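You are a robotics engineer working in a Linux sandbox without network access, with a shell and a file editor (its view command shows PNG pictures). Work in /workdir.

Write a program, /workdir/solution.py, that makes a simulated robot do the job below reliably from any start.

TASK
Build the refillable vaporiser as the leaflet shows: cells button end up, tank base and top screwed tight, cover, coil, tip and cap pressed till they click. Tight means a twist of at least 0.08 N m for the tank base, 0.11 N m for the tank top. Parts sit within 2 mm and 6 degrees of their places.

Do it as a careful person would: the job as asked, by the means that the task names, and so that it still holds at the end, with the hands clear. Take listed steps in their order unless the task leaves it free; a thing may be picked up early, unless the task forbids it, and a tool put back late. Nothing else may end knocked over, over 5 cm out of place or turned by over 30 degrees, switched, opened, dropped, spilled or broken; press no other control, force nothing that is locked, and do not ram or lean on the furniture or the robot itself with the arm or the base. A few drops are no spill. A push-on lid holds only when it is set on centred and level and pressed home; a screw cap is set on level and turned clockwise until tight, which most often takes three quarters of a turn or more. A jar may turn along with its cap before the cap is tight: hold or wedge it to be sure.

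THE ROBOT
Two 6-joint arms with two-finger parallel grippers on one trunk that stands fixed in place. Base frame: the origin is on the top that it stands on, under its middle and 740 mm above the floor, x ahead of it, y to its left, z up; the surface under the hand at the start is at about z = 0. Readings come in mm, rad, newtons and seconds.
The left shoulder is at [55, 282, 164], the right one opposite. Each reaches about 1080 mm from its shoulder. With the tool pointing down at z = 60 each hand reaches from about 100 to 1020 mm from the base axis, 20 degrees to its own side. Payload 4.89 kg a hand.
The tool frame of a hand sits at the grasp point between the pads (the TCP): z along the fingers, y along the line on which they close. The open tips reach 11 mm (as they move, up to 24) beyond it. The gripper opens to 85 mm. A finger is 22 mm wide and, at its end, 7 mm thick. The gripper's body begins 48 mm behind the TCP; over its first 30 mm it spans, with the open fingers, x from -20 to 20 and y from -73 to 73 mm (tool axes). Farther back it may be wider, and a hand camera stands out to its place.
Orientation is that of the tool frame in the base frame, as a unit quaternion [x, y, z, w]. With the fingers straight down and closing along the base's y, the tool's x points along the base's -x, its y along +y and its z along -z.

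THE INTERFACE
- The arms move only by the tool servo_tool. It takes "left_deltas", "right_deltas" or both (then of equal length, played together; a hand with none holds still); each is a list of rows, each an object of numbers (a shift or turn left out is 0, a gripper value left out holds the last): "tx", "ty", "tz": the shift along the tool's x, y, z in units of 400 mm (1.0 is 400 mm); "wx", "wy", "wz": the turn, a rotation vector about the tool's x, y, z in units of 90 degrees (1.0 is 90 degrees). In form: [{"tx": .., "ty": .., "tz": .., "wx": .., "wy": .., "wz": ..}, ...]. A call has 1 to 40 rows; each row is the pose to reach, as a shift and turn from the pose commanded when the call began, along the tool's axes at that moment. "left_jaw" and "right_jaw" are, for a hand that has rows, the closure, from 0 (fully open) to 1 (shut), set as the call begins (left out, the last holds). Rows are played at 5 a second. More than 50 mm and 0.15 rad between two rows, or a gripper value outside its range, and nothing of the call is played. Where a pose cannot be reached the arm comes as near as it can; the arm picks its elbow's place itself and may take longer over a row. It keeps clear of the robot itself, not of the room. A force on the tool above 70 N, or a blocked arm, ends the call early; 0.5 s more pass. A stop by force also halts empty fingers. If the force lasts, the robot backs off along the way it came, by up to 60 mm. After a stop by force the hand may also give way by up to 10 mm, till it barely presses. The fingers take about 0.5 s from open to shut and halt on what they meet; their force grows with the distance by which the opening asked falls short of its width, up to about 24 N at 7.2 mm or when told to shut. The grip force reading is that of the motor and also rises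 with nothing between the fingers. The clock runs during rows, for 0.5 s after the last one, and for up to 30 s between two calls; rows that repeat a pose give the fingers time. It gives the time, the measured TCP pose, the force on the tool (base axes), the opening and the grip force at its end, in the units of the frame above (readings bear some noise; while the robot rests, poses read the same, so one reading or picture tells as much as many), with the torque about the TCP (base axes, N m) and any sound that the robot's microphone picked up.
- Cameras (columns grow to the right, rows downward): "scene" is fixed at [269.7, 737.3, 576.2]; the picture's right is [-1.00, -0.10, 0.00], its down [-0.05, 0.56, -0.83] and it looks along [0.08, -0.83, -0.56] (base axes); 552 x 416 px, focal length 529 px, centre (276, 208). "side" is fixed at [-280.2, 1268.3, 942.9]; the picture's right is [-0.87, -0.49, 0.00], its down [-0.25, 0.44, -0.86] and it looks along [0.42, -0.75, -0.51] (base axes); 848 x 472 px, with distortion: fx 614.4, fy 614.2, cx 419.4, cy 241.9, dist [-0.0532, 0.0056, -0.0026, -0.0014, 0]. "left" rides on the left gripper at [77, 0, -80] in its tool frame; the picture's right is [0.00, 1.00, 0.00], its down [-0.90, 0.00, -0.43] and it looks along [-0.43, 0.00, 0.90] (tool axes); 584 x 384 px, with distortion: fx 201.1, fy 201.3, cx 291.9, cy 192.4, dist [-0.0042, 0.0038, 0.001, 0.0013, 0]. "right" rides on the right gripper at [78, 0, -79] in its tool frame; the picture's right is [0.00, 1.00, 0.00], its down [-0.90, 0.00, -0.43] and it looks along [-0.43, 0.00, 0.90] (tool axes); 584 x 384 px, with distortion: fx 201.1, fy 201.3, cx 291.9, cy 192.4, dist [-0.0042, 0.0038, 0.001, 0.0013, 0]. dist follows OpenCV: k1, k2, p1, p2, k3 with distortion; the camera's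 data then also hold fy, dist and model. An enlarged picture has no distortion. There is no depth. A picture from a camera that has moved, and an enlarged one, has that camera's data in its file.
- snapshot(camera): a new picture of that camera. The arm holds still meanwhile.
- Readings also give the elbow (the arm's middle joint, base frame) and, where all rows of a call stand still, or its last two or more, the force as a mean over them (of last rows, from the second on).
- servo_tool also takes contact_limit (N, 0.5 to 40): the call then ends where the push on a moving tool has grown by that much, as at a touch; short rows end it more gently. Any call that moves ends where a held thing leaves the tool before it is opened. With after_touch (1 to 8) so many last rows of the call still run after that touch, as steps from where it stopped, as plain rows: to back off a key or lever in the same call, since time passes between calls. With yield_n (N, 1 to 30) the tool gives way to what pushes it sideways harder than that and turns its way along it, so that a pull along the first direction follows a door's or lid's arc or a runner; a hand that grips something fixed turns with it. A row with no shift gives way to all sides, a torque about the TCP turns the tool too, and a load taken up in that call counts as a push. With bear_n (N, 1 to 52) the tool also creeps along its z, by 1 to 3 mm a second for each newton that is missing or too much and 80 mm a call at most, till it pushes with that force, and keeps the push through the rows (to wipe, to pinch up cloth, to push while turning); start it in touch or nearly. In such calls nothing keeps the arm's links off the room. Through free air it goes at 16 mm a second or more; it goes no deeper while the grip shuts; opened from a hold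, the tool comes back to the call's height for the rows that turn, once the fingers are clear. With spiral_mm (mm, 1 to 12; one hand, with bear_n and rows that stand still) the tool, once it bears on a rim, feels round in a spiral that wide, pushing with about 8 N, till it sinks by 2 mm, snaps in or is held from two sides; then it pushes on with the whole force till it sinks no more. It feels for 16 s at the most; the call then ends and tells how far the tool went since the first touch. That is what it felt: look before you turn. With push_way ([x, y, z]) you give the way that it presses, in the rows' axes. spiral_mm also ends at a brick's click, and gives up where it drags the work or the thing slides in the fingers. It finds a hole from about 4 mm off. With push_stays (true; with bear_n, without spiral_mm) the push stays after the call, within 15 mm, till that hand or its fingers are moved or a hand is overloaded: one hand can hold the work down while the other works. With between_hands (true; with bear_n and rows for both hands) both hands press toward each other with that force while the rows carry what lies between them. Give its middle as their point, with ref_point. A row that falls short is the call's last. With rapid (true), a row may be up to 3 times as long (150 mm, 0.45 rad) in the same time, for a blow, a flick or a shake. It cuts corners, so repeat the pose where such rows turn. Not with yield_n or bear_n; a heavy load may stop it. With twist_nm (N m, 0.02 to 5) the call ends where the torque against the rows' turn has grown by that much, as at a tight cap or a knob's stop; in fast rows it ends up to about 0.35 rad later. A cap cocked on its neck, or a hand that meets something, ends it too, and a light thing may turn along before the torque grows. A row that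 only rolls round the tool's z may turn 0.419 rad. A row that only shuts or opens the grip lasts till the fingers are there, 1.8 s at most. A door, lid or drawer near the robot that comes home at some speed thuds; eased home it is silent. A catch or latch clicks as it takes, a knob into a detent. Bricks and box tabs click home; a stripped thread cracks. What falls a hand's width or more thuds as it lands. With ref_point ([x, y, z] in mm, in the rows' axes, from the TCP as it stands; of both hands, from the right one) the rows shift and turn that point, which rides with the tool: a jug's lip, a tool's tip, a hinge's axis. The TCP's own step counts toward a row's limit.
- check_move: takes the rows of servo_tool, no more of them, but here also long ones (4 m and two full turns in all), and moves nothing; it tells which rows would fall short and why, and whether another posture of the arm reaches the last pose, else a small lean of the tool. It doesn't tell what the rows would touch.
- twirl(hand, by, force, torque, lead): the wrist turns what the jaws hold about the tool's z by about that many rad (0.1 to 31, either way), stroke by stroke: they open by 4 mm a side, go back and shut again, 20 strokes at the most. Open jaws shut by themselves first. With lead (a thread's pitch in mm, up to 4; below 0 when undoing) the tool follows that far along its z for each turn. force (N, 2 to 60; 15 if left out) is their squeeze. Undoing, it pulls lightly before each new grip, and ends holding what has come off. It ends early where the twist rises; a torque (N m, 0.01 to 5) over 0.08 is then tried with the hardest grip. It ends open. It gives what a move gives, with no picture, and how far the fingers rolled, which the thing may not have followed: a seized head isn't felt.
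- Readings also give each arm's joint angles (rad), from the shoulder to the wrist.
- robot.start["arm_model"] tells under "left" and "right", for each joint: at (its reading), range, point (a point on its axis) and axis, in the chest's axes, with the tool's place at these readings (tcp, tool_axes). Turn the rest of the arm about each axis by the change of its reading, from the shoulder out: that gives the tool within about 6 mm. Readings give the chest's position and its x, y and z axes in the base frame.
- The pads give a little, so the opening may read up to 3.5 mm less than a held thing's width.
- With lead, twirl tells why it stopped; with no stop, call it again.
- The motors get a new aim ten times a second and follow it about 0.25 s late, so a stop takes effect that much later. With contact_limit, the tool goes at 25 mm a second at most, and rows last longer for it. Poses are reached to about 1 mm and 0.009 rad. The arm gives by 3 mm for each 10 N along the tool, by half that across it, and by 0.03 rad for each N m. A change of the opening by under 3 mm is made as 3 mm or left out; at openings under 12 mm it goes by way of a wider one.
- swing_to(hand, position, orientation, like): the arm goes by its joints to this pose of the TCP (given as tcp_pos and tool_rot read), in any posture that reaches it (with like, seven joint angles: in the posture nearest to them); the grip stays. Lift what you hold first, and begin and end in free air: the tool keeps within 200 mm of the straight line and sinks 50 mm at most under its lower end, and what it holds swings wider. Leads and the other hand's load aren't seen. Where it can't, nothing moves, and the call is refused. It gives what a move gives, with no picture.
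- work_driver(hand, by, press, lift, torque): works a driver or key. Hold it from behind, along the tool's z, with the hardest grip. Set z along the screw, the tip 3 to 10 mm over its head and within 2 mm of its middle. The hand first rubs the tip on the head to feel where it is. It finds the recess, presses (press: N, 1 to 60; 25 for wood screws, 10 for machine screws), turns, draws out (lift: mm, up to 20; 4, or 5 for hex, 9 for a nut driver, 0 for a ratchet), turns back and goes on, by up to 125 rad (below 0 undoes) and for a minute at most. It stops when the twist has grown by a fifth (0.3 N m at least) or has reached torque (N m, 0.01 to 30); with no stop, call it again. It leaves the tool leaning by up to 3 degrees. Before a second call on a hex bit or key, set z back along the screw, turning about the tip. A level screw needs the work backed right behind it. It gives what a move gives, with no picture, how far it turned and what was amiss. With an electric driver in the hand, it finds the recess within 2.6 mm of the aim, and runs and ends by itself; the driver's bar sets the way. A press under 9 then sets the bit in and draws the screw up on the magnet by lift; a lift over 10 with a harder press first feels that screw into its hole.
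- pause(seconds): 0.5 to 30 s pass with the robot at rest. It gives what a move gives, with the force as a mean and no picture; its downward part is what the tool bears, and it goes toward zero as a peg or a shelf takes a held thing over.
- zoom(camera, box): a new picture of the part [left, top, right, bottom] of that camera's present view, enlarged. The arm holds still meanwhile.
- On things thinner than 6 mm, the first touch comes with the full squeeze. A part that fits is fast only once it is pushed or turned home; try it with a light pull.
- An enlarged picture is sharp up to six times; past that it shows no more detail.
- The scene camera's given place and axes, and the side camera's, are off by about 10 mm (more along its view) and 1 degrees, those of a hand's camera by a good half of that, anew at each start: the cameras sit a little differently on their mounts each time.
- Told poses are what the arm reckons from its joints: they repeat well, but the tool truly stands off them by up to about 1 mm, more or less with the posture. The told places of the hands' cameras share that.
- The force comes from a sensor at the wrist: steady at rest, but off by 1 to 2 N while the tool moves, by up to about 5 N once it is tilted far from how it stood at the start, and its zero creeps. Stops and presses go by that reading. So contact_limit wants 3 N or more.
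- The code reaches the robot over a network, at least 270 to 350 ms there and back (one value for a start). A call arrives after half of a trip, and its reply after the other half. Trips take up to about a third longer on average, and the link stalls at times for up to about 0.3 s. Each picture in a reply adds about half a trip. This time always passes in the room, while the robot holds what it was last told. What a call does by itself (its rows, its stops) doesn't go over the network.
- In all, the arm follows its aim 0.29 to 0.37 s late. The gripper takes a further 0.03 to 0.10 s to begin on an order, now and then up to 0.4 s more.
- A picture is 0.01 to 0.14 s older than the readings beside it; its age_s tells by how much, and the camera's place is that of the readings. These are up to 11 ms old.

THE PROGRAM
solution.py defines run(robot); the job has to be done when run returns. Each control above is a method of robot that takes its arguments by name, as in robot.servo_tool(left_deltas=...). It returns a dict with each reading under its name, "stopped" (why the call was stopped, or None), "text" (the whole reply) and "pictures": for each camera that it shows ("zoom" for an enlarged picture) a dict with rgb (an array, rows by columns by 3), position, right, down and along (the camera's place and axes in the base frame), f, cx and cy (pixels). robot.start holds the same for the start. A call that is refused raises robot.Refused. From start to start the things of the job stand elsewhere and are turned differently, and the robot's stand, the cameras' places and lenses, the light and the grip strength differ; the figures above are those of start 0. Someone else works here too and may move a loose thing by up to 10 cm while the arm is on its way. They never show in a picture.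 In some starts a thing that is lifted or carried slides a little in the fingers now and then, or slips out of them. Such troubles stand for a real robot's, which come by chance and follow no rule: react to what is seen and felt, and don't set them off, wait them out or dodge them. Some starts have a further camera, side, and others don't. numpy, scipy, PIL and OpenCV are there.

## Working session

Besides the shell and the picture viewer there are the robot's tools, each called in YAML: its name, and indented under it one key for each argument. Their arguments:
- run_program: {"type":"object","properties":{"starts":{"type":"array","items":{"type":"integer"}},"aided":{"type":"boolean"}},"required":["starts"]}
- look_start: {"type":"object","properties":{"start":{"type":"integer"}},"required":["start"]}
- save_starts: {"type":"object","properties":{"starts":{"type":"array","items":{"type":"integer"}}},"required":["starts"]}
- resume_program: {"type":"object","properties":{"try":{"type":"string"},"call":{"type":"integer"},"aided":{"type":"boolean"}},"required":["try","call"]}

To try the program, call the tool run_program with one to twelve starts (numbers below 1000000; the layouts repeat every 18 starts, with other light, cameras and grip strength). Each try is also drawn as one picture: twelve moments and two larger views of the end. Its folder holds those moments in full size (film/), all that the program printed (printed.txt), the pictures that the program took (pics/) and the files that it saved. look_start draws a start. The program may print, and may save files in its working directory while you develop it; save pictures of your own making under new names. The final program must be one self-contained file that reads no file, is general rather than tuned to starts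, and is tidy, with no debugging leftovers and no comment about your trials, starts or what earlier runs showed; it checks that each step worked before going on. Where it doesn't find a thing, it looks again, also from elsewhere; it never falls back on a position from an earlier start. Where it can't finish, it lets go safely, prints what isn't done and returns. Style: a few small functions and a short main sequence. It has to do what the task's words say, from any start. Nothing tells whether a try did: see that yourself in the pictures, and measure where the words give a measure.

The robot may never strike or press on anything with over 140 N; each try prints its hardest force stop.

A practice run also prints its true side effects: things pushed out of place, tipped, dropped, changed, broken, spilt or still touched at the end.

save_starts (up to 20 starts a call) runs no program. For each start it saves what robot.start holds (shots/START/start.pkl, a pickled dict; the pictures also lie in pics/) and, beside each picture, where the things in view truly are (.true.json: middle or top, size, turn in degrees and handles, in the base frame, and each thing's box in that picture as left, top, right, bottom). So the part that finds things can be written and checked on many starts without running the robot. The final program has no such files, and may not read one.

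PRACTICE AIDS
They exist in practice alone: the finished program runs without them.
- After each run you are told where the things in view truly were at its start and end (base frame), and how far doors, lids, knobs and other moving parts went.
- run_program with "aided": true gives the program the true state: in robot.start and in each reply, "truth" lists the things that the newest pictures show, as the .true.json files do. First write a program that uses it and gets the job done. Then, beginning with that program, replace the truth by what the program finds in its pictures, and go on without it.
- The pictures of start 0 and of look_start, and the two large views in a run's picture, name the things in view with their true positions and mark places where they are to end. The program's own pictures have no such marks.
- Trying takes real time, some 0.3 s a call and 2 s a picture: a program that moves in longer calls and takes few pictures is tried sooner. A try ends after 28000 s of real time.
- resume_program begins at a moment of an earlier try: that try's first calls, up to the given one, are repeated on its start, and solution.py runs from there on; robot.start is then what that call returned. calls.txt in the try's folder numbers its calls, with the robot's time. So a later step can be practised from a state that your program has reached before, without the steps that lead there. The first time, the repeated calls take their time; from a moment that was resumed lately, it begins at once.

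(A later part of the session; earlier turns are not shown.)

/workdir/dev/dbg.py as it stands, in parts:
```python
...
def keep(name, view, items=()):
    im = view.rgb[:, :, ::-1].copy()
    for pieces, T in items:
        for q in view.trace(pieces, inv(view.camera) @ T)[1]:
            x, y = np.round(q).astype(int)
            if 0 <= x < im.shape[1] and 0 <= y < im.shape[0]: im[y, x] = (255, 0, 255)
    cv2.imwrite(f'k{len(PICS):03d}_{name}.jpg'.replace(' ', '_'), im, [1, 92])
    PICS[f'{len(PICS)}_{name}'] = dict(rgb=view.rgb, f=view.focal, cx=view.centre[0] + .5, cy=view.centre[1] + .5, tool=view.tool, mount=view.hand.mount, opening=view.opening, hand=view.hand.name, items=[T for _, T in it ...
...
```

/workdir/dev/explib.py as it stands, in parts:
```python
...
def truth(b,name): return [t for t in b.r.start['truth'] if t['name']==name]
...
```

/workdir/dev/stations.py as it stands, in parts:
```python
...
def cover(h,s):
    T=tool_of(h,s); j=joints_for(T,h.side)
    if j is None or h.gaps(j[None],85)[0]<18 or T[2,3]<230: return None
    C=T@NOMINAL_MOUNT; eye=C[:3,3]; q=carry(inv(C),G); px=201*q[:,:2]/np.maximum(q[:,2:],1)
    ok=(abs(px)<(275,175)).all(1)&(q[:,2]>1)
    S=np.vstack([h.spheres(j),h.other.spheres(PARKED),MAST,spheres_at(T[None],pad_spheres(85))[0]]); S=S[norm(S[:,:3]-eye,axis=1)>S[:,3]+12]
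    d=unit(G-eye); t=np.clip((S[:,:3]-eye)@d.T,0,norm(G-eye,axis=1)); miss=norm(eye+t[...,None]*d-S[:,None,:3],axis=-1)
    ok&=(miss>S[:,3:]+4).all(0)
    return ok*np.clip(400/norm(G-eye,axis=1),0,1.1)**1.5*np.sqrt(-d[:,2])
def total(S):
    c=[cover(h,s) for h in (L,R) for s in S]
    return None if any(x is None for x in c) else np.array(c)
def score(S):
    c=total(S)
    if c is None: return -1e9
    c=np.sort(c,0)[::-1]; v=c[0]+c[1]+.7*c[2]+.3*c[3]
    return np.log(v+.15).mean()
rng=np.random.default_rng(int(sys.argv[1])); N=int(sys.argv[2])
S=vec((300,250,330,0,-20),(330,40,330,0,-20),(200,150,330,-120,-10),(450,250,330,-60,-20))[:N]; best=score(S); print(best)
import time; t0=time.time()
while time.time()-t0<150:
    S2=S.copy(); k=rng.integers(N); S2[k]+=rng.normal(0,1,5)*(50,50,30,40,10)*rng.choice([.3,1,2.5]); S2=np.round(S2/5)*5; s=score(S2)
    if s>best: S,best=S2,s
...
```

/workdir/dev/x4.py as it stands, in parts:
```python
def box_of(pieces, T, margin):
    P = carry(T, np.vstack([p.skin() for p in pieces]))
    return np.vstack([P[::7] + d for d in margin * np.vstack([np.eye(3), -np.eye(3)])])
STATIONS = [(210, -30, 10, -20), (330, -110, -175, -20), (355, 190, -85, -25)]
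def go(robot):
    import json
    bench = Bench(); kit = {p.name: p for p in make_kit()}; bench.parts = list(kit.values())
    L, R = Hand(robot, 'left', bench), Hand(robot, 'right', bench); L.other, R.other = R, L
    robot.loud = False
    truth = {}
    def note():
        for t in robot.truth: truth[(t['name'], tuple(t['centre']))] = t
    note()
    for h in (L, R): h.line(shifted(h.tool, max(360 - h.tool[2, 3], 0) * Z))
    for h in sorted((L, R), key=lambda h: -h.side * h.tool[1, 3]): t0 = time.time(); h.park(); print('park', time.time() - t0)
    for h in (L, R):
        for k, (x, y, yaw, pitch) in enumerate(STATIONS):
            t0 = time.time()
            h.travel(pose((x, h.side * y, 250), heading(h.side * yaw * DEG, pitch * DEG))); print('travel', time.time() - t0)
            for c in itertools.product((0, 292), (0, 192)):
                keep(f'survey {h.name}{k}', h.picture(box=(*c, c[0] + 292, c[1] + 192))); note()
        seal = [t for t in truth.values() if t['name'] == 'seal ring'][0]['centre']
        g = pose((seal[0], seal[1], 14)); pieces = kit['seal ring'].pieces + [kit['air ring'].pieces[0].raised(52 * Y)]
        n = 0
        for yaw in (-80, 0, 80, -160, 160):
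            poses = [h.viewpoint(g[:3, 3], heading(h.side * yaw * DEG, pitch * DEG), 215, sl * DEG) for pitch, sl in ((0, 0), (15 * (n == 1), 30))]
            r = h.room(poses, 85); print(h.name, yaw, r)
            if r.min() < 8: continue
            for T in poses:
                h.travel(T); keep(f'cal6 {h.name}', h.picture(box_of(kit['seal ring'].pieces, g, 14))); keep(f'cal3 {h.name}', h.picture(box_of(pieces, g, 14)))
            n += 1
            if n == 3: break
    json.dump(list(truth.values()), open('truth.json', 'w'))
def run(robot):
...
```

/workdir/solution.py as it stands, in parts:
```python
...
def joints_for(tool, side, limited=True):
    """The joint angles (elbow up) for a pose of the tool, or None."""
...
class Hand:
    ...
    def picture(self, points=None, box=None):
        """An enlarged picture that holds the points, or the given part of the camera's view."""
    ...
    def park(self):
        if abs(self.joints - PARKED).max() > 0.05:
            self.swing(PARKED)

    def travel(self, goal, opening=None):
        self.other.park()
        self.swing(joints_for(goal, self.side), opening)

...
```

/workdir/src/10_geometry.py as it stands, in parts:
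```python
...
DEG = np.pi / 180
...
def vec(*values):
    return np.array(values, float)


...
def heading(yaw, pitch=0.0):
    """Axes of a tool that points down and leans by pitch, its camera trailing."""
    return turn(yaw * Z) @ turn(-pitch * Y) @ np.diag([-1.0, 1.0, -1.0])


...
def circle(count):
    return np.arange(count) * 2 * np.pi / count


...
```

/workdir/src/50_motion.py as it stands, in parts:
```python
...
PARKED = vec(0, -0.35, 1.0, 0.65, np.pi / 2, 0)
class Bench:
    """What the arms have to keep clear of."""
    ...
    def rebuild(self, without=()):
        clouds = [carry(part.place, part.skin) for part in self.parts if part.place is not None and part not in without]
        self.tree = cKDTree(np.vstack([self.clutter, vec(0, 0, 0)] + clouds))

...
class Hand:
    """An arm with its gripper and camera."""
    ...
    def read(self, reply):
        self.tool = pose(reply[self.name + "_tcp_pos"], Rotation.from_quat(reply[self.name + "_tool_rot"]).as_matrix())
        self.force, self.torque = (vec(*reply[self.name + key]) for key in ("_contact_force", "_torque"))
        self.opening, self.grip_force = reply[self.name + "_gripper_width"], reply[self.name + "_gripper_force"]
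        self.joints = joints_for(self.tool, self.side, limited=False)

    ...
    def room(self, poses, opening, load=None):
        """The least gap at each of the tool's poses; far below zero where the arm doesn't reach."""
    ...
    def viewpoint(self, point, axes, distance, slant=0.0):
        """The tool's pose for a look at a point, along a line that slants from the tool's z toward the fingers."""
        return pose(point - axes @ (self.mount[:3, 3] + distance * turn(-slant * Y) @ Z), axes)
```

View /workdir/pics/m.png

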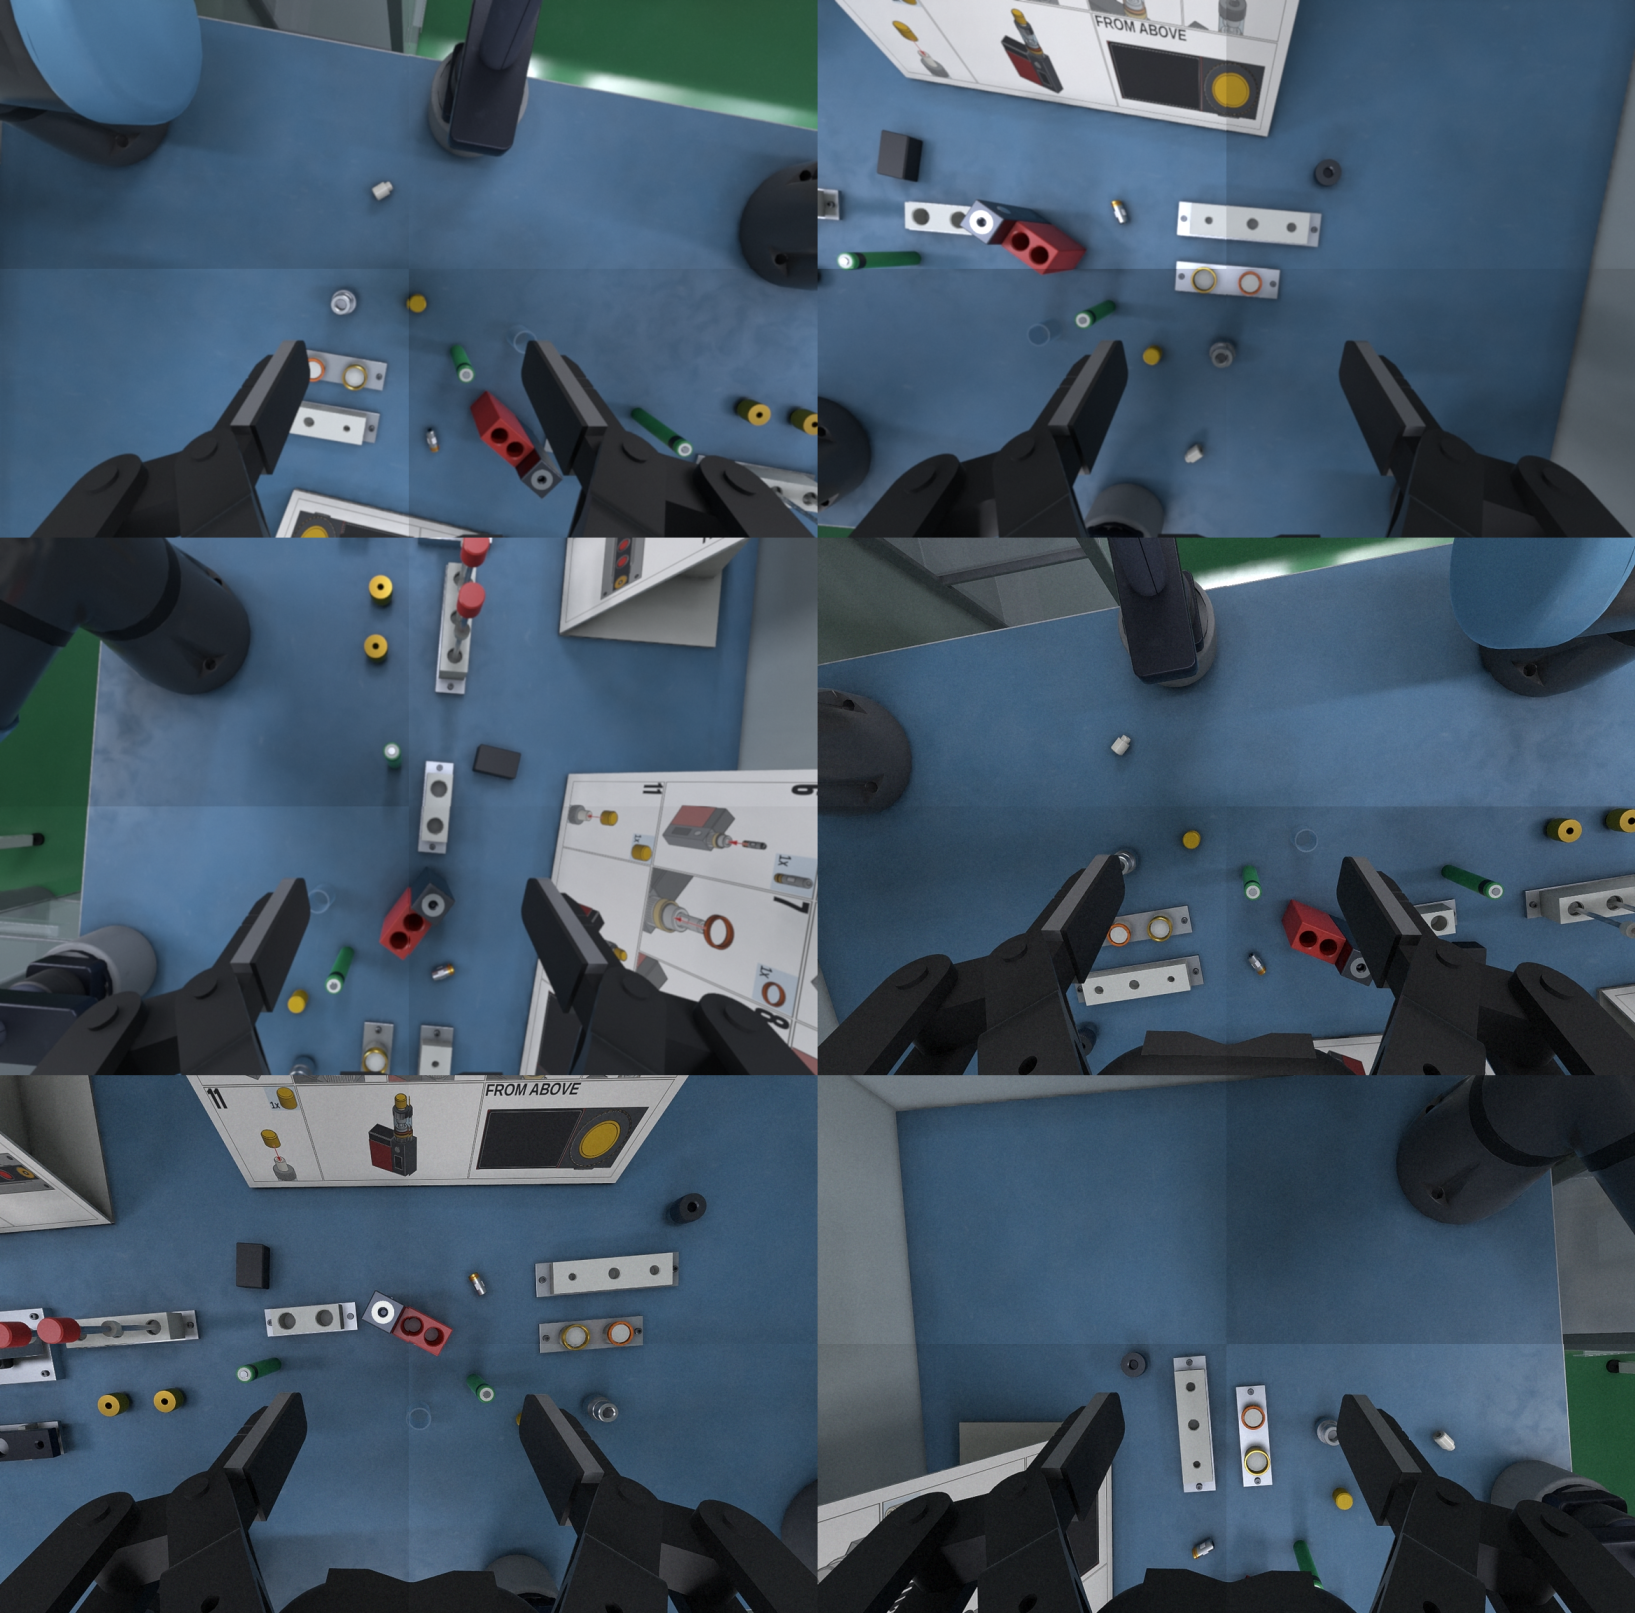

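```bash
cd /workdir; cat >> dev/lib.py <<'E'
class R0:
    start={}
for n in('left','right'):
    R0.start.update({n+'_tcp_pos':[400,0,300],n+'_tool_rot':[0,1,0,0],n+'_contact_force':[0,0,0],n+'_torque':[0,0,0],n+'_gripper_width':85,n+'_gripper_force':0})
def fake():
    b=Bench(); b.rebuild(); L,R=Hand(R0,'left',b),Hand(R0,'right',b); L.other,R.other=R,L; L.joints=R.joints=PARKED; return b,L,R
E
python3 - <<'E'
exec(open('/workdir/dev/lib.py').read())
b,L,R=fake()
for ax,ay in [(334,-79),(334,-179),(284,-229),(234,-179),(234,-79)]:
  for h in (L,R):
    print(ax,ay,h.name,end=' ')
    for pitch,sl,d in [(0,0,215),(0,30,215),(15,30,230),(0,30,260)]:
        r=h.room([h.viewpoint(vec(ax,ay-52,14),heading(y,pitch*DEG),d,sl*DEG) for y in circle(18)],85)
        print(''.join('#' if g>8 else '.' for g in r),end='  ')
    print()
E
```

```text
334 -79 left ##################  ######.##.########  ######......######  ######.#...#######  
334 -79 right ########.....#####  #########..#######  ...####.....#####.  ....####...######.  
334 -179 left ######.###########  ######.##.########  ######......######  ######.#...#######  
334 -179 right ######....########  #########..#######  .####.#.....####..  ########...####...  
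284 -229 left ######.###########  ######.###########  ...###.#...######.  ######.###########  
284 -229 right ####......#..#####  #########.########  ...........###....  #########.####...#  
234 -179 left ######.#..#..#####  ...###.###########  ....##.#########..  ...###.###########  
234 -179 right ##.........#..####  ...######.........  ......####.##.....  ..########........  
234 -79 left ######.###########  ######.###########  #...##.###########  ######.###########  
234 -79 right #####............#  ..................  ....#######.####..  ..................  
```

```bash
cd /workdir; sed -i 's/for h in (L,R) for s in S/for h in (L,) for s in S/; s/T\[2,3\]<230/T[2,3]<250/; s/pad_spheres(85)/pad_spheres(OP)/; s/^print(.park gap.*/OP=L.opening=int(sys.argv[3])/' dev/stations.py
python3 - <<'E'
s=open('/workdir/dev/stations.py').read()
a=s.index('S=vec((300'); b=s.index('import time')
s=s[:a]+'S=vec((210,-30,250,10,-20),(330,-110,250,-175,-20),(355,190,250,-85,-25),(330,-280,250,-90,-20),(350,0,250,0,-20),(330,250,250,-170,-20))[:N]; print([cover(L,s) is not None for s in S]); best=score(S); print(best)\n'+s[b:]
s=s.replace("c=[cover(h,s) for h in (L,) for s in S]","c=[CACHE[k] if (k:=tuple(s)) in CACHE else CACHE.setdefault(k,cover(L,s)) for s in S]").replace("def total","CACHE={}\ndef total").replace('<150','<100')
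s=s.replace("if c is None: return -1e9","if c is None: return -1e3*sum(CACHE[tuple(s)] is None for s in S)").replace("np.round(S2/5)*5","np.round(S2/10)*10")
open('/workdir/dev/stations.py','w').write(s)
E
python3 dev/stations.py 0 6 85 > /tmp/a & python3 dev/stations.py 1 6 0 >/tmp/b; wait; head -3 /tmp/a /tmp/b; paste <(tail -27 /tmp/a) <(tail -27 /tmp/b)
```

```text
==> /tmp/a <==
[True, True, True, True, True, True]
0.8123219331865844
0.902707484810009 [[200.0, -10.0, 250.0, -0.0, -20.0], [310.0, -70.0, 250.0, -180.0, -20.0], [260.0, 150.0, 250.0, -90.0, -20.0], [440.0, -220.0, 250.0, -180.0, 0.0], [350.0, -210.0, 250.0, 50.0, -20.0], [410.0, 260.0, 250.0, -90.0, -0.0]]

==> /tmp/b <==
[True, True, True, True, True, True]
0.7924530338044684
0.8767701905137787 [[170.0, -10.0, 250.0, -0.0, -10.0], [380.0, -180.0, 250.0, -180.0, -10.0], [300.0, 180.0, 250.0, -100.0, -20.0], [330.0, -290.0, 250.0, -130.0, -20.0], [330.0, -40.0, 250.0, 0.0, -30.0], [320.0, 110.0, 250.0, -180.0, -20.0]]
112222223333333.....333333222222000000 -50	112333333333333.....333333222211100000 -50
...222233333333.....333333322221.....0 -25	...343333333333.....333333322211.....0 -25
....2333333333.......3333333222....... 0	....4443333333.......3333333322....... 0
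.....3333334444.....3333333333........ 25	.....4443333333.....3333333332........ 25
.....3333344444.....3344333333........ 50	.....4444333334.....3333333343........ 50
.....433444444544.444444444333........ 75	.....444444334433.333333333443........ 75
.....4444444434444345444444333........ 100	.....4444444544333333333344443........ 100
....555554444344434554444433333....... 125	....444444455553333333344444433....... 125
...56655555444454444554444333333....21 150	...55444445555443333334444444433....22 150
34455555544555444444554444333344333221 175	44455544455555444333444444444433433332 175
34455555555445534444454554333344333322 200	44445555445554444454444444444444433332 200
34445555555543344444465554433444333332 225	44445555555554445555444444444544433332 225
34445555555443344455565454444444333443 250	44445555555544445445554444455544333333 250
34444555555445555554465445554444334443 275	44444555555444554444555444455544333333 275
34444555544445555555565444455444444443 300	44444555555445544444455444555444333333 300
34444455444445555555665444444444444444 325	44444555555554444433445555555545343333 325
33444344444445555666665444443334444444 350	44444455555544344333344555555555444433 350
33433334444455666666655544443333344444 375	44444455555444444333334445555555444444 375
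33333333444454455566655544443333334444 400	44444455544444333333333344455555444444 400
32333333444555455555655554443333333444 425	34444445444433333333333333445554444444 425
22333333344445545555554444443333333344 450	34444434444333333233333333344454444444 450
22333333344444434444444444443333333334 475	34443333433333333323333333333443444443 475
22333333334444443444444444332333333333 500	34333332333333333333333333333333344443 500
22333333333444444344444443334333333333 525	33333322333333333333333333333332333443 525
22233333333443333334444443333333333333 550	23332222233333333333333333333332223343 550
22233333333343333223444433322333333333 575	22222222233333333333333333333332222223 575
22233333333343333322244433322333333333 600	12222222233333333333333333333332222222 600
```

```bash
cd /workdir; python3 - <<'E'
s=open('dev/x4.py').read()
s=s.replace("STATIONS = [(210, -30, 10, -20), (330, -110, -175, -20), (355, 190, -85, -25)]","STATIONS = [(400, 260, -90, 0), (260, 150, -90, -20), (200, -10, 0, -20), (350, -210, 50, -20), (400, -220, -175, 0), (310, -70, -175, -20)]")
s=s.replace("    for h in (L, R):\n        for k","    for h in (L,):\n        for k").replace("t0 = time.time(); h.park(); print('park', time.time() - t0)","h.park()").replace("; print('travel', time.time() - t0)","")
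a=s.index("        n = 0\n"); b=s.index("    json.dump")
s=s[:a]+'''        chosen = []; roll = lambda T: joints_for(T, h.side)[5]
        for pitch, slant, distance in ((0, 0, 215), (0, 30, 215), (20, 25, 230)):
            poses = [h.viewpoint(g[:3, 3], heading(yaw, pitch * DEG), distance, slant * DEG) for yaw in circle(18)]
            free = sorted((T for T, gap in zip(poses, h.room(poses, 85)) if gap > 8), key=roll)
            chosen += free[len(free) // 6::len(free) // 3 + 1]
        for T in sorted(chosen, key=roll):
            h.travel(T); keep(f'cal6 {h.name}', h.picture(box_of(kit['seal ring'].pieces, g, 14))); keep(f'cal3 {h.name}', h.picture(box_of(pieces, g, 14)))
'''+s[b:]
open('dev/x4.py','w').write(s)
E
cat src/*.py dev/dbg.py dev/x4.py > solution.py
```

```text
(no output)
```

run_program:
  starts: [18,19,20,21,22,23,24,25,26]
  aided: true

```text
start 18: the program ran to its end; ended at 79 s after 58 calls; force stops 0; side effects: none; picture: runs/019_start18/film.png
truly, at the start (base frame, mm): vaporiser body middle [365.0, 113.0, 38.0], turned 58.0 degrees; battery cell middle [327.0, 284.0, 33.0], turned 132.0 degrees; battery cell middle [287.0, 39.0, 33.0], turned -77.0 degrees; air ring middle [334.0, -79.0, 17.0], turned -89.0 degrees; seal ring middle [334.0, -131.0, 16.0], turned -90.0 degrees; tank tube middle [252.0, 110.0, 13.0], turned 132.0 degrees; cell cover middle [447.0, 291.0, 8.0], turned -8.0 degrees; tank base middle [245.0, -107.0, 15.0], turned 160.0 degrees; heating coil middle [405.0, 29.0, 6.0], turned -63.0 degrees; tank top middle [467.0, -205.0, 12.0], turned 139.0 degrees; drip tip middle [105.0, -83.0, 8.0], turned 130.0 degrees; dust cap middle [233.0, -22.0, 7.0], turned 60.0 degrees; dosing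 plunger middle [384.0, 406.0, 63.0], turned -90.0 degrees; leaflet middle [618.0, 68.0, 133.0], turned -94.0 degrees; dosing plunger middle [384.0, 450.0, 63.0], turned -90.0 degrees; dosing plunger middle [384.0, 494.0, 63.0], turned -90.0 degrees
truly, at the end (base frame, mm): vaporiser body middle [365.0, 113.0, 38.0], turned 58.0 degrees; battery cell middle [327.0, 284.0, 33.0], turned 132.0 degrees; battery cell middle [287.0, 39.0, 33.0], turned -77.0 degrees; air ring middle [334.0, -79.0, 17.0], turned -89.0 degrees; seal ring middle [334.0, -131.0, 16.0], turned -90.0 degrees; tank tube middle [252.0, 110.0, 13.0], turned 132.0 degrees; cell cover middle [447.0, 291.0, 8.0], turned -8.0 degrees; tank base middle [245.0, -107.0, 15.0], turned 160.0 degrees; heating coil middle [405.0, 29.0, 6.0], turned -63.0 degrees; tank top middle [467.0, -205.0, 12.0], turned 139.0 degrees; drip tip middle [105.0, -83.0, 8.0], turned 130.0 degrees; dust cap middle [233.0, -22.0, 7.0], turned 60.0 degrees; leaflet middle [618.0, 68.0, 133.0], turned -94.0 degrees

start 19: the program ran to its end; ended at 77 s after 58 calls; force stops 0; side effects: none; picture: runs/019_start19/film.png
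truly, at the start (base frame, mm): vaporiser body middle [407.0, 107.0, 38.0], turned 155.0 degrees; battery cell middle [425.0, 213.0, 33.0], turned -91.0 degrees; battery cell middle [329.0, 11.0, 33.0], turned 93.0 degrees; air ring middle [334.0, -79.0, 17.0], turned -90.0 degrees; seal ring middle [334.0, -131.0, 16.0], turned -90.0 degrees; tank tube middle [470.0, -156.0, 13.0], turned 4.0 degrees; cell cover middle [214.0, 199.0, 8.0], turned -77.0 degrees; tank base middle [376.0, -287.0, 15.0], turned -95.0 degrees; heating coil middle [290.0, 100.0, 6.0], turned 17.0 degrees; tank top middle [429.0, 10.0, 12.0], turned -152.0 degrees; drip tip middle [234.0, 15.0, 8.0], turned -9.0 degrees; dust cap middle [269.0, -71.0, 7.0], turned -162.0 degrees; dosing plunger middle [384.0, 406.0, 63.0], turned -90.0 degrees; dosing plunger middle [384.0, 450.0, 63.0], turned -90.0 degrees; dosing plunger middle [384.0, 494.0, 63.0], turned -90.0 degrees; leaflet middle [594.0, 117.0, 133.0], turned -86.0 degrees
truly, at the end (base frame, mm): vaporiser body middle [407.0, 107.0, 38.0], turned 155.0 degrees; battery cell middle [425.0, 213.0, 33.0], turned -91.0 degrees; battery cell middle [329.0, 11.0, 33.0], turned 93.0 degrees; air ring middle [334.0, -79.0, 17.0], turned -90.0 degrees; seal ring middle [334.0, -131.0, 16.0], turned -90.0 degrees; tank tube middle [470.0, -156.0, 13.0], turned 4.0 degrees; cell cover middle [214.0, 199.0, 8.0], turned -77.0 degrees; tank base middle [376.0, -287.0, 15.0], turned -95.0 degrees; heating coil middle [290.0, 100.0, 6.0], turned 17.0 degrees; tank top middle [429.0, 10.0, 12.0], turned -152.0 degrees; drip tip middle [234.0, 15.0, 8.0], turned -9.0 degrees; dust cap middle [269.0, -71.0, 7.0], turned -162.0 degrees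; leaflet middle [594.0, 117.0, 133.0], turned -86.0 degrees

start 20: the program ran to its end; ended at 74 s after 58 calls; force stops 0; side effects: none; picture: runs/019_start20/film.png
truly, at the start (base frame, mm): vaporiser body middle [256.0, 112.0, 38.0], turned -58.0 degrees; battery cell middle [272.0, 200.0, 33.0], turned 115.0 degrees; battery cell middle [408.0, 95.0, 33.0], turned -95.0 degrees; air ring middle [334.0, -79.0, 17.0], turned -90.0 degrees; seal ring middle [334.0, -131.0, 16.0], turned -90.0 degrees; tank tube middle [470.0, 67.0, 13.0], turned -39.0 degrees; cell cover middle [447.0, -12.0, 8.0], turned 94.0 degrees; tank base middle [352.0, -220.0, 15.0], turned -71.0 degrees; heating coil middle [300.0, 27.0, 6.0], turned -60.0 degrees; tank top middle [574.0, -209.0, 12.0], turned -86.0 degrees; drip tip middle [364.0, 141.0, 8.0], turned -123.0 degrees; dust cap middle [274.0, -237.0, 7.0], turned 28.0 degrees; leaflet middle [614.0, 41.0, 133.0], turned -89.0 degrees; dosing plunger middle [384.0, 406.0, 63.0], turned -90.0 degrees; dosing plunger middle [384.0, 450.0, 63.0], turned -90.0 degrees; dosing plunger middle [384.0, 494.0, 63.0], turned -90.0 degrees
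truly, at the end (base frame, mm): vaporiser body middle [256.0, 112.0, 38.0], turned -58.0 degrees; battery cell middle [272.0, 200.0, 33.0], turned 115.0 degrees; battery cell middle [408.0, 95.0, 33.0], turned -95.0 degrees; air ring middle [334.0, -79.0, 17.0], turned -90.0 degrees; seal ring middle [334.0, -131.0, 16.0], turned -90.0 degrees; tank tube middle [470.0, 67.0, 13.0], turned -39.0 degrees; cell cover middle [447.0, -12.0, 8.0], turned 94.0 degrees; tank base middle [352.0, -220.0, 15.0], turned -71.0 degrees; heating coil middle [300.0, 27.0, 6.0], turned -60.0 degrees; tank top middle [574.0, -209.0, 12.0], turned -86.0 degrees; drip tip middle [364.0, 141.0, 8.0], turned -123.0 degrees; dust cap middle [274.0, -237.0, 7.0], turned 28.0 degrees; leaflet middle [614.0, 41.0, 133.0], turned -89.0 degrees

start 21: the program ran to its end; ended at 75 s after 58 calls; force stops 0; side effects: none; picture: runs/019_start21/film.png
truly, at the start (base frame, mm): vaporiser body middle [365.0, -15.0, 38.0], turned -148.0 degrees; battery cell middle [468.0, 135.0, 33.0], turned 92.0 degrees; battery cell middle [371.0, -109.0, 33.0], turned 137.0 degrees; air ring middle [334.0, -179.0, 17.0], turned -90.0 degrees; seal ring middle [334.0, -231.0, 16.0], turned -90.0 degrees; tank tube middle [323.0, -371.0, 13.0], turned -66.0 degrees; cell cover middle [289.0, 217.0, 8.0], turned -134.0 degrees; tank base middle [304.0, 138.0, 15.0], turned -164.0 degrees; heating coil middle [166.0, -203.0, 6.0], turned 15.0 degrees; tank top middle [479.0, 81.0, 12.0], turned 163.0 degrees; drip tip middle [234.0, -217.0, 8.0], turned 50.0 degrees; dust cap middle [285.0, -34.0, 7.0], turned 38.0 degrees; leaflet middle [618.0, 29.0, 133.0], turned -92.0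 degrees; dosing plunger middle [384.0, 350.0, 63.0], turned -90.0 degrees; dosing plunger middle [384.0, 394.0, 63.0], turned -90.0 degrees; dosing plunger middle [384.0, 306.0, 63.0], turned -90.0 degrees
truly, at the end (base frame, mm): vaporiser body middle [365.0, -15.0, 38.0], turned -148.0 degrees; battery cell middle [468.0, 135.0, 33.0], turned 92.0 degrees; battery cell middle [371.0, -109.0, 33.0], turned 137.0 degrees; air ring middle [334.0, -179.0, 17.0], turned -90.0 degrees; seal ring middle [334.0, -231.0, 16.0], turned -90.0 degrees; tank tube middle [323.0, -371.0, 13.0], turned -66.0 degrees; cell cover middle [289.0, 217.0, 8.0], turned -134.0 degrees; tank base middle [304.0, 138.0, 15.0], turned -164.0 degrees; heating coil middle [166.0, -203.0, 6.0], turned 15.0 degrees; tank top middle [479.0, 81.0, 12.0], turned 163.0 degrees; drip tip middle [234.0, -217.0, 8.0], turned 50.0 degrees; dust cap middle [285.0, -34.0, 7.0], turned 38.0 degrees; leaflet middle [618.0, 29.0, 133.0], turned -92.0 degrees

start 22: the program ran to its end; ended at 81 s after 58 calls; force stops 0; side effects: none; picture: runs/019_start22/film.png
truly, at the start (base frame, mm): vaporiser body middle [351.0, 21.0, 38.0], turned 108.0 degrees; battery cell middle [252.0, 211.0, 33.0], turned 112.0 degrees; battery cell middle [278.0, 0.0, 33.0], turned -154.0 degrees; air ring middle [284.0, -129.0, 17.0], turned -90.0 degrees; seal ring middle [284.0, -181.0, 16.0], turned -90.0 degrees; tank tube middle [172.0, 215.0, 13.0], turned -78.0 degrees; cell cover middle [157.0, -4.0, 8.0], turned -89.0 degrees; tank base middle [183.0, -168.0, 15.0], turned 97.0 degrees; heating coil middle [314.0, -259.0, 6.0], turned 74.0 degrees; tank top middle [224.0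, -110.0, 12.0], turned -159.0 degrees; drip tip middle [232.0, -275.0, 8.0], turned -100.0 degrees; dust cap middle [310.0, -72.0, 7.0], turned -146.0 degrees; leaflet middle [549.0, 43.0, 133.0], turned -89.0 degrees; dosing plunger middle [334.0, 356.0, 63.0], turned -90.0 degrees; dosing plunger middle [334.0, 400.0, 63.0], turned -90.0 degrees; dosing plunger middle [334.0, 444.0, 63.0], turned -90.0 degrees
truly, at the end (base frame, mm): vaporiser body middle [351.0, 21.0, 38.0], turned 108.0 degrees; battery cell middle [252.0, 211.0, 33.0], turned 112.0 degrees; battery cell middle [278.0, 0.0, 33.0], turned -154.0 degrees; air ring middle [284.0, -129.0, 17.0], turned -90.0 degrees; seal ring middle [284.0, -181.0, 16.0], turned -90.0 degrees; tank tube middle [172.0, 215.0, 13.0], turned -78.0 degrees; cell cover middle [157.0, -4.0, 8.0], turned -89.0 degrees; tank base middle [183.0, -168.0, 15.0], turned 97.0 degrees; heating coil middle [314.0, -259.0, 6.0], turned 74.0 degrees; tank top middle [224.0, -110.0, 12.0], turned -159.0 degrees; drip tip middle [232.0, -275.0, 8.0], turned -100.0 degrees; dust cap middle [310.0, -72.0, 7.0], turned -146.0 degrees; leaflet middle [549.0, 43.0, 133.0], turned -89.0 degrees

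start 23: the program ran to its end; ended at 79 s after 61 calls; force stops 0; side effects: none; picture: runs/019_start23/film.png
truly, at the start (base frame, mm): vaporiser body middle [162.0, 196.0, 38.0], turned 148.0 degrees; battery cell middle [353.0, 190.0, 33.0], turned -129.0 degrees; battery cell middle [180.0, 22.0, 33.0], turned -130.0 degrees; air ring middle [234.0, -179.0, 17.0], turned -90.0 degrees; seal ring middle [234.0, -231.0, 16.0], turned -90.0 degrees; tank tube middle [256.0, -43.0, 13.0], turned 100.0 degrees; cell cover middle [320.0, -1.0, 8.0], turned -95.0 degrees; tank base middle [260.0, -310.0, 15.0], turned 129.0 degrees; heating coil middle [140.0, -28.0, 6.0], turned 118.0 degrees; tank top middle [74.0, -55.0, 12.0], turned -170.0 degrees; drip tip middle [310.0, -88.0, 8.0], turned -151.0 degrees; dust cap middle [134.0, -241.0, 7.0], turned -64.0 degrees; leaflet middle [530.0, -51.0, 133.0], turned -89.0 degrees; dosing plunger middle [284.0, 306.0, 63.0], turned -90.0 degrees; dosing plunger middle [284.0, 350.0, 63.0], turned -90.0 degrees; dosing plunger middle [284.0, 394.0, 63.0], turned -90.0 degrees
truly, at the end (base frame, mm): vaporiser body middle [162.0, 196.0, 38.0], turned 148.0 degrees; battery cell middle [353.0, 190.0, 33.0], turned -129.0 degrees; battery cell middle [180.0, 22.0, 33.0], turned -130.0 degrees; air ring middle [234.0, -179.0, 17.0], turned -90.0 degrees; seal ring middle [234.0, -231.0, 16.0], turned -90.0 degrees; tank tube middle [256.0, -43.0, 13.0], turned 100.0 degrees; cell cover middle [320.0, -1.0, 8.0], turned -95.0 degrees; tank base middle [260.0, -310.0, 15.0], turned 129.0 degrees; heating coil middle [140.0, -28.0, 6.0], turned 118.0 degrees; tank top middle [74.0, -55.0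, 12.0], turned -170.0 degrees; drip tip middle [310.0, -88.0, 8.0], turned -151.0 degrees; dust cap middle [134.0, -241.0, 7.0], turned -64.0 degrees; leaflet middle [530.0, -51.0, 133.0], turned -89.0 degrees

start 24: the program ran to its end; ended at 81 s after 61 calls; force stops 0; side effects: none; picture: runs/019_start24/film.png
truly, at the start (base frame, mm): vaporiser body middle [375.0, -109.0, 38.0], turned 126.0 degrees; battery cell middle [392.0, 53.0, 33.0], turned -155.0 degrees; battery cell middle [247.0, 39.0, 33.0], turned 138.0 degrees; air ring middle [284.0, -179.0, 17.0], turned -90.0 degrees; seal ring middle [284.0, -231.0, 16.0], turned -90.0 degrees; tank tube middle [257.0, 115.0, 13.0], turned -103.0 degrees; cell cover middle [169.0, 149.0, 8.0], turned 77.0 degrees; tank base middle [75.0, -222.0, 15.0], turned -87.0 degrees; heating coil middle [209.0, -139.0, 6.0], turned -84.0 degrees; tank top middle [351.0, 4.0, 12.0], turned 111.0 degrees; drip tip middle [212.0, -99.0, 8.0], turned -180.0 degrees; dust cap middle [166.0, -228.0, 7.0], turned 143.0 degrees; leaflet middle [555.0, 71.0, 133.0], turned -93.0 degrees; dosing plunger middle [334.0, 306.0, 63.0], turned -90.0 degrees; dosing plunger middle [334.0, 350.0, 63.0], turned -90.0 degrees; dosing plunger middle [334.0, 394.0, 63.0], turned -90.0 degrees
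truly, at the end (base frame, mm): vaporiser body middle [375.0, -109.0, 38.0], turned 126.0 degrees; battery cell middle [392.0, 53.0, 33.0], turned -155.0 degrees; battery cell middle [247.0, 39.0, 33.0], turned 138.0 degrees; air ring middle [284.0, -179.0, 17.0], turned -90.0 degrees; seal ring middle [284.0, -231.0, 16.0], turned -90.0 degrees; tank tube middle [257.0, 115.0, 13.0], turned -103.0 degrees; cell cover middle [169.0, 149.0, 8.0], turned 77.0 degrees; tank base middle [75.0, -222.0, 15.0], turned -87.0 degrees; heating coil middle [209.0, -139.0, 6.0], turned -84.0 degrees; tank top middle [351.0, 4.0, 12.0], turned 111.0 degrees; drip tip middle [212.0, -99.0, 8.0], turned -180.0 degrees; dust cap middle [166.0, -228.0, 7.0], turned 143.0 degrees

start 25: the program ran to its end; ended at 82 s after 61 calls; force stops 0; side effects: none; picture: runs/019_start25/film.png
truly, at the start (base frame, mm): vaporiser body middle [160.0, 22.0, 38.0], turned 24.0 degrees; battery cell middle [388.0, 10.0, 33.0], turned -75.0 degrees; battery cell middle [214.0, 97.0, 33.0], turned 111.0 degrees; air ring middle [284.0, -229.0, 17.0], turned -90.0 degrees; seal ring middle [284.0, -281.0, 16.0], turned -90.0 degrees; tank tube middle [269.0, 62.0, 13.0], turned -67.0 degrees; cell cover middle [346.0, -57.0, 8.0], turned 32.0 degrees; tank base middle [254.0, -2.0, 15.0], turned -172.0 degrees; heating coil middle [151.0, -379.0, 6.0], turned 56.0 degrees; tank top middle [236.0, -152.0, 12.0], turned -179.0 degrees; drip tip middle [166.0, -191.0, 8.0], turned -119.0 degrees; dust cap middle [270.0, -455.0, 7.0], turned 74.0 degrees; leaflet middle [555.0, -7.0, 133.0], turned -83.0 degrees; dosing plunger middle [334.0, 256.0, 63.0], turned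 -90.0 degrees; dosing plunger middle [334.0, 300.0, 63.0], turned -90.0 degrees
truly, at the end (base frame, mm): vaporiser body middle [160.0, 22.0, 38.0], turned 24.0 degrees; battery cell middle [388.0, 10.0, 33.0], turned -75.0 degrees; battery cell middle [214.0, 97.0, 33.0], turned 111.0 degrees; air ring middle [284.0, -229.0, 17.0], turned -90.0 degrees; seal ring middle [284.0, -281.0, 16.0], turned -90.0 degrees; tank tube middle [269.0, 62.0, 13.0], turned -67.0 degrees; cell cover middle [346.0, -57.0, 8.0], turned 32.0 degrees; tank base middle [254.0, -2.0, 15.0], turned -172.0 degrees; heating coil middle [151.0, -379.0, 6.0], turned 56.0 degrees; tank top middle [236.0, -152.0, 12.0], turned -179.0 degrees; drip tip middle [166.0, -191.0, 8.0], turned -119.0 degrees; dust cap middle [270.0, -455.0, 7.0], turned 74.0 degrees; leaflet middle [555.0, -7.0, 133.0], turned -83.0 degrees

start 26: the program ran to its end; ended at 79 s after 61 calls; force stops 0; side effects: none; picture: runs/019_start26/film.png
truly, at the start (base frame, mm): vaporiser body middle [186.0, 156.0, 38.0], turned 126.0 degrees; battery cell middle [338.0, 213.0, 33.0], turned -79.0 degrees; battery cell middle [98.0, 59.0, 33.0], turned 161.0 degrees; air ring middle [234.0, -79.0, 17.0], turned -90.0 degrees; seal ring middle [234.0, -131.0, 16.0], turned -90.0 degrees; tank tube middle [247.0, 336.0, 13.0], turned 142.0 degrees; cell cover middle [189.0, 36.0, 8.0], turned -138.0 degrees; tank base middle [148.0, -43.0, 15.0], turned -57.0 degrees; heating coil middle [48.0, 114.0, 6.0], turned -63.0 degrees; tank top middle [126.0, -107.0, 12.0], turned 49.0 degrees; drip tip middle [198.0, -214.0, 8.0], turned -9.0 degrees; dust cap middle [424.0, -186.0,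 7.0], turned 96.0 degrees; leaflet middle [508.0, 87.0, 133.0], turned -95.0 degrees; dosing plunger middle [284.0, 406.0, 63.0], turned -90.0 degrees; dosing plunger middle [284.0, 450.0, 63.0], turned -90.0 degrees; dosing plunger middle [284.0, 494.0, 63.0], turned -90.0 degrees
truly, at the end (base frame, mm): vaporiser body middle [186.0, 156.0, 38.0], turned 126.0 degrees; battery cell middle [338.0, 213.0, 33.0], turned -79.0 degrees; battery cell middle [98.0, 59.0, 33.0], turned 161.0 degrees; air ring middle [234.0, -79.0, 17.0], turned -90.0 degrees; seal ring middle [234.0, -131.0, 16.0], turned -90.0 degrees; tank tube middle [247.0, 336.0, 13.0], turned 142.0 degrees; cell cover middle [189.0, 36.0, 8.0], turned -138.0 degrees; tank base middle [148.0, -43.0, 15.0], turned -57.0 degrees; heating coil middle [48.0, 114.0, 6.0], turned -63.0 degrees; tank top middle [126.0, -107.0, 12.0], turned 49.0 degrees; drip tip middle [198.0, -214.0, 8.0], turned -9.0 degrees; dust cap middle [424.0, -186.0, 7.0], turned 96.0 degrees; leaflet middle [508.0, 87.0, 133.0], turned -95.0 degrees
```

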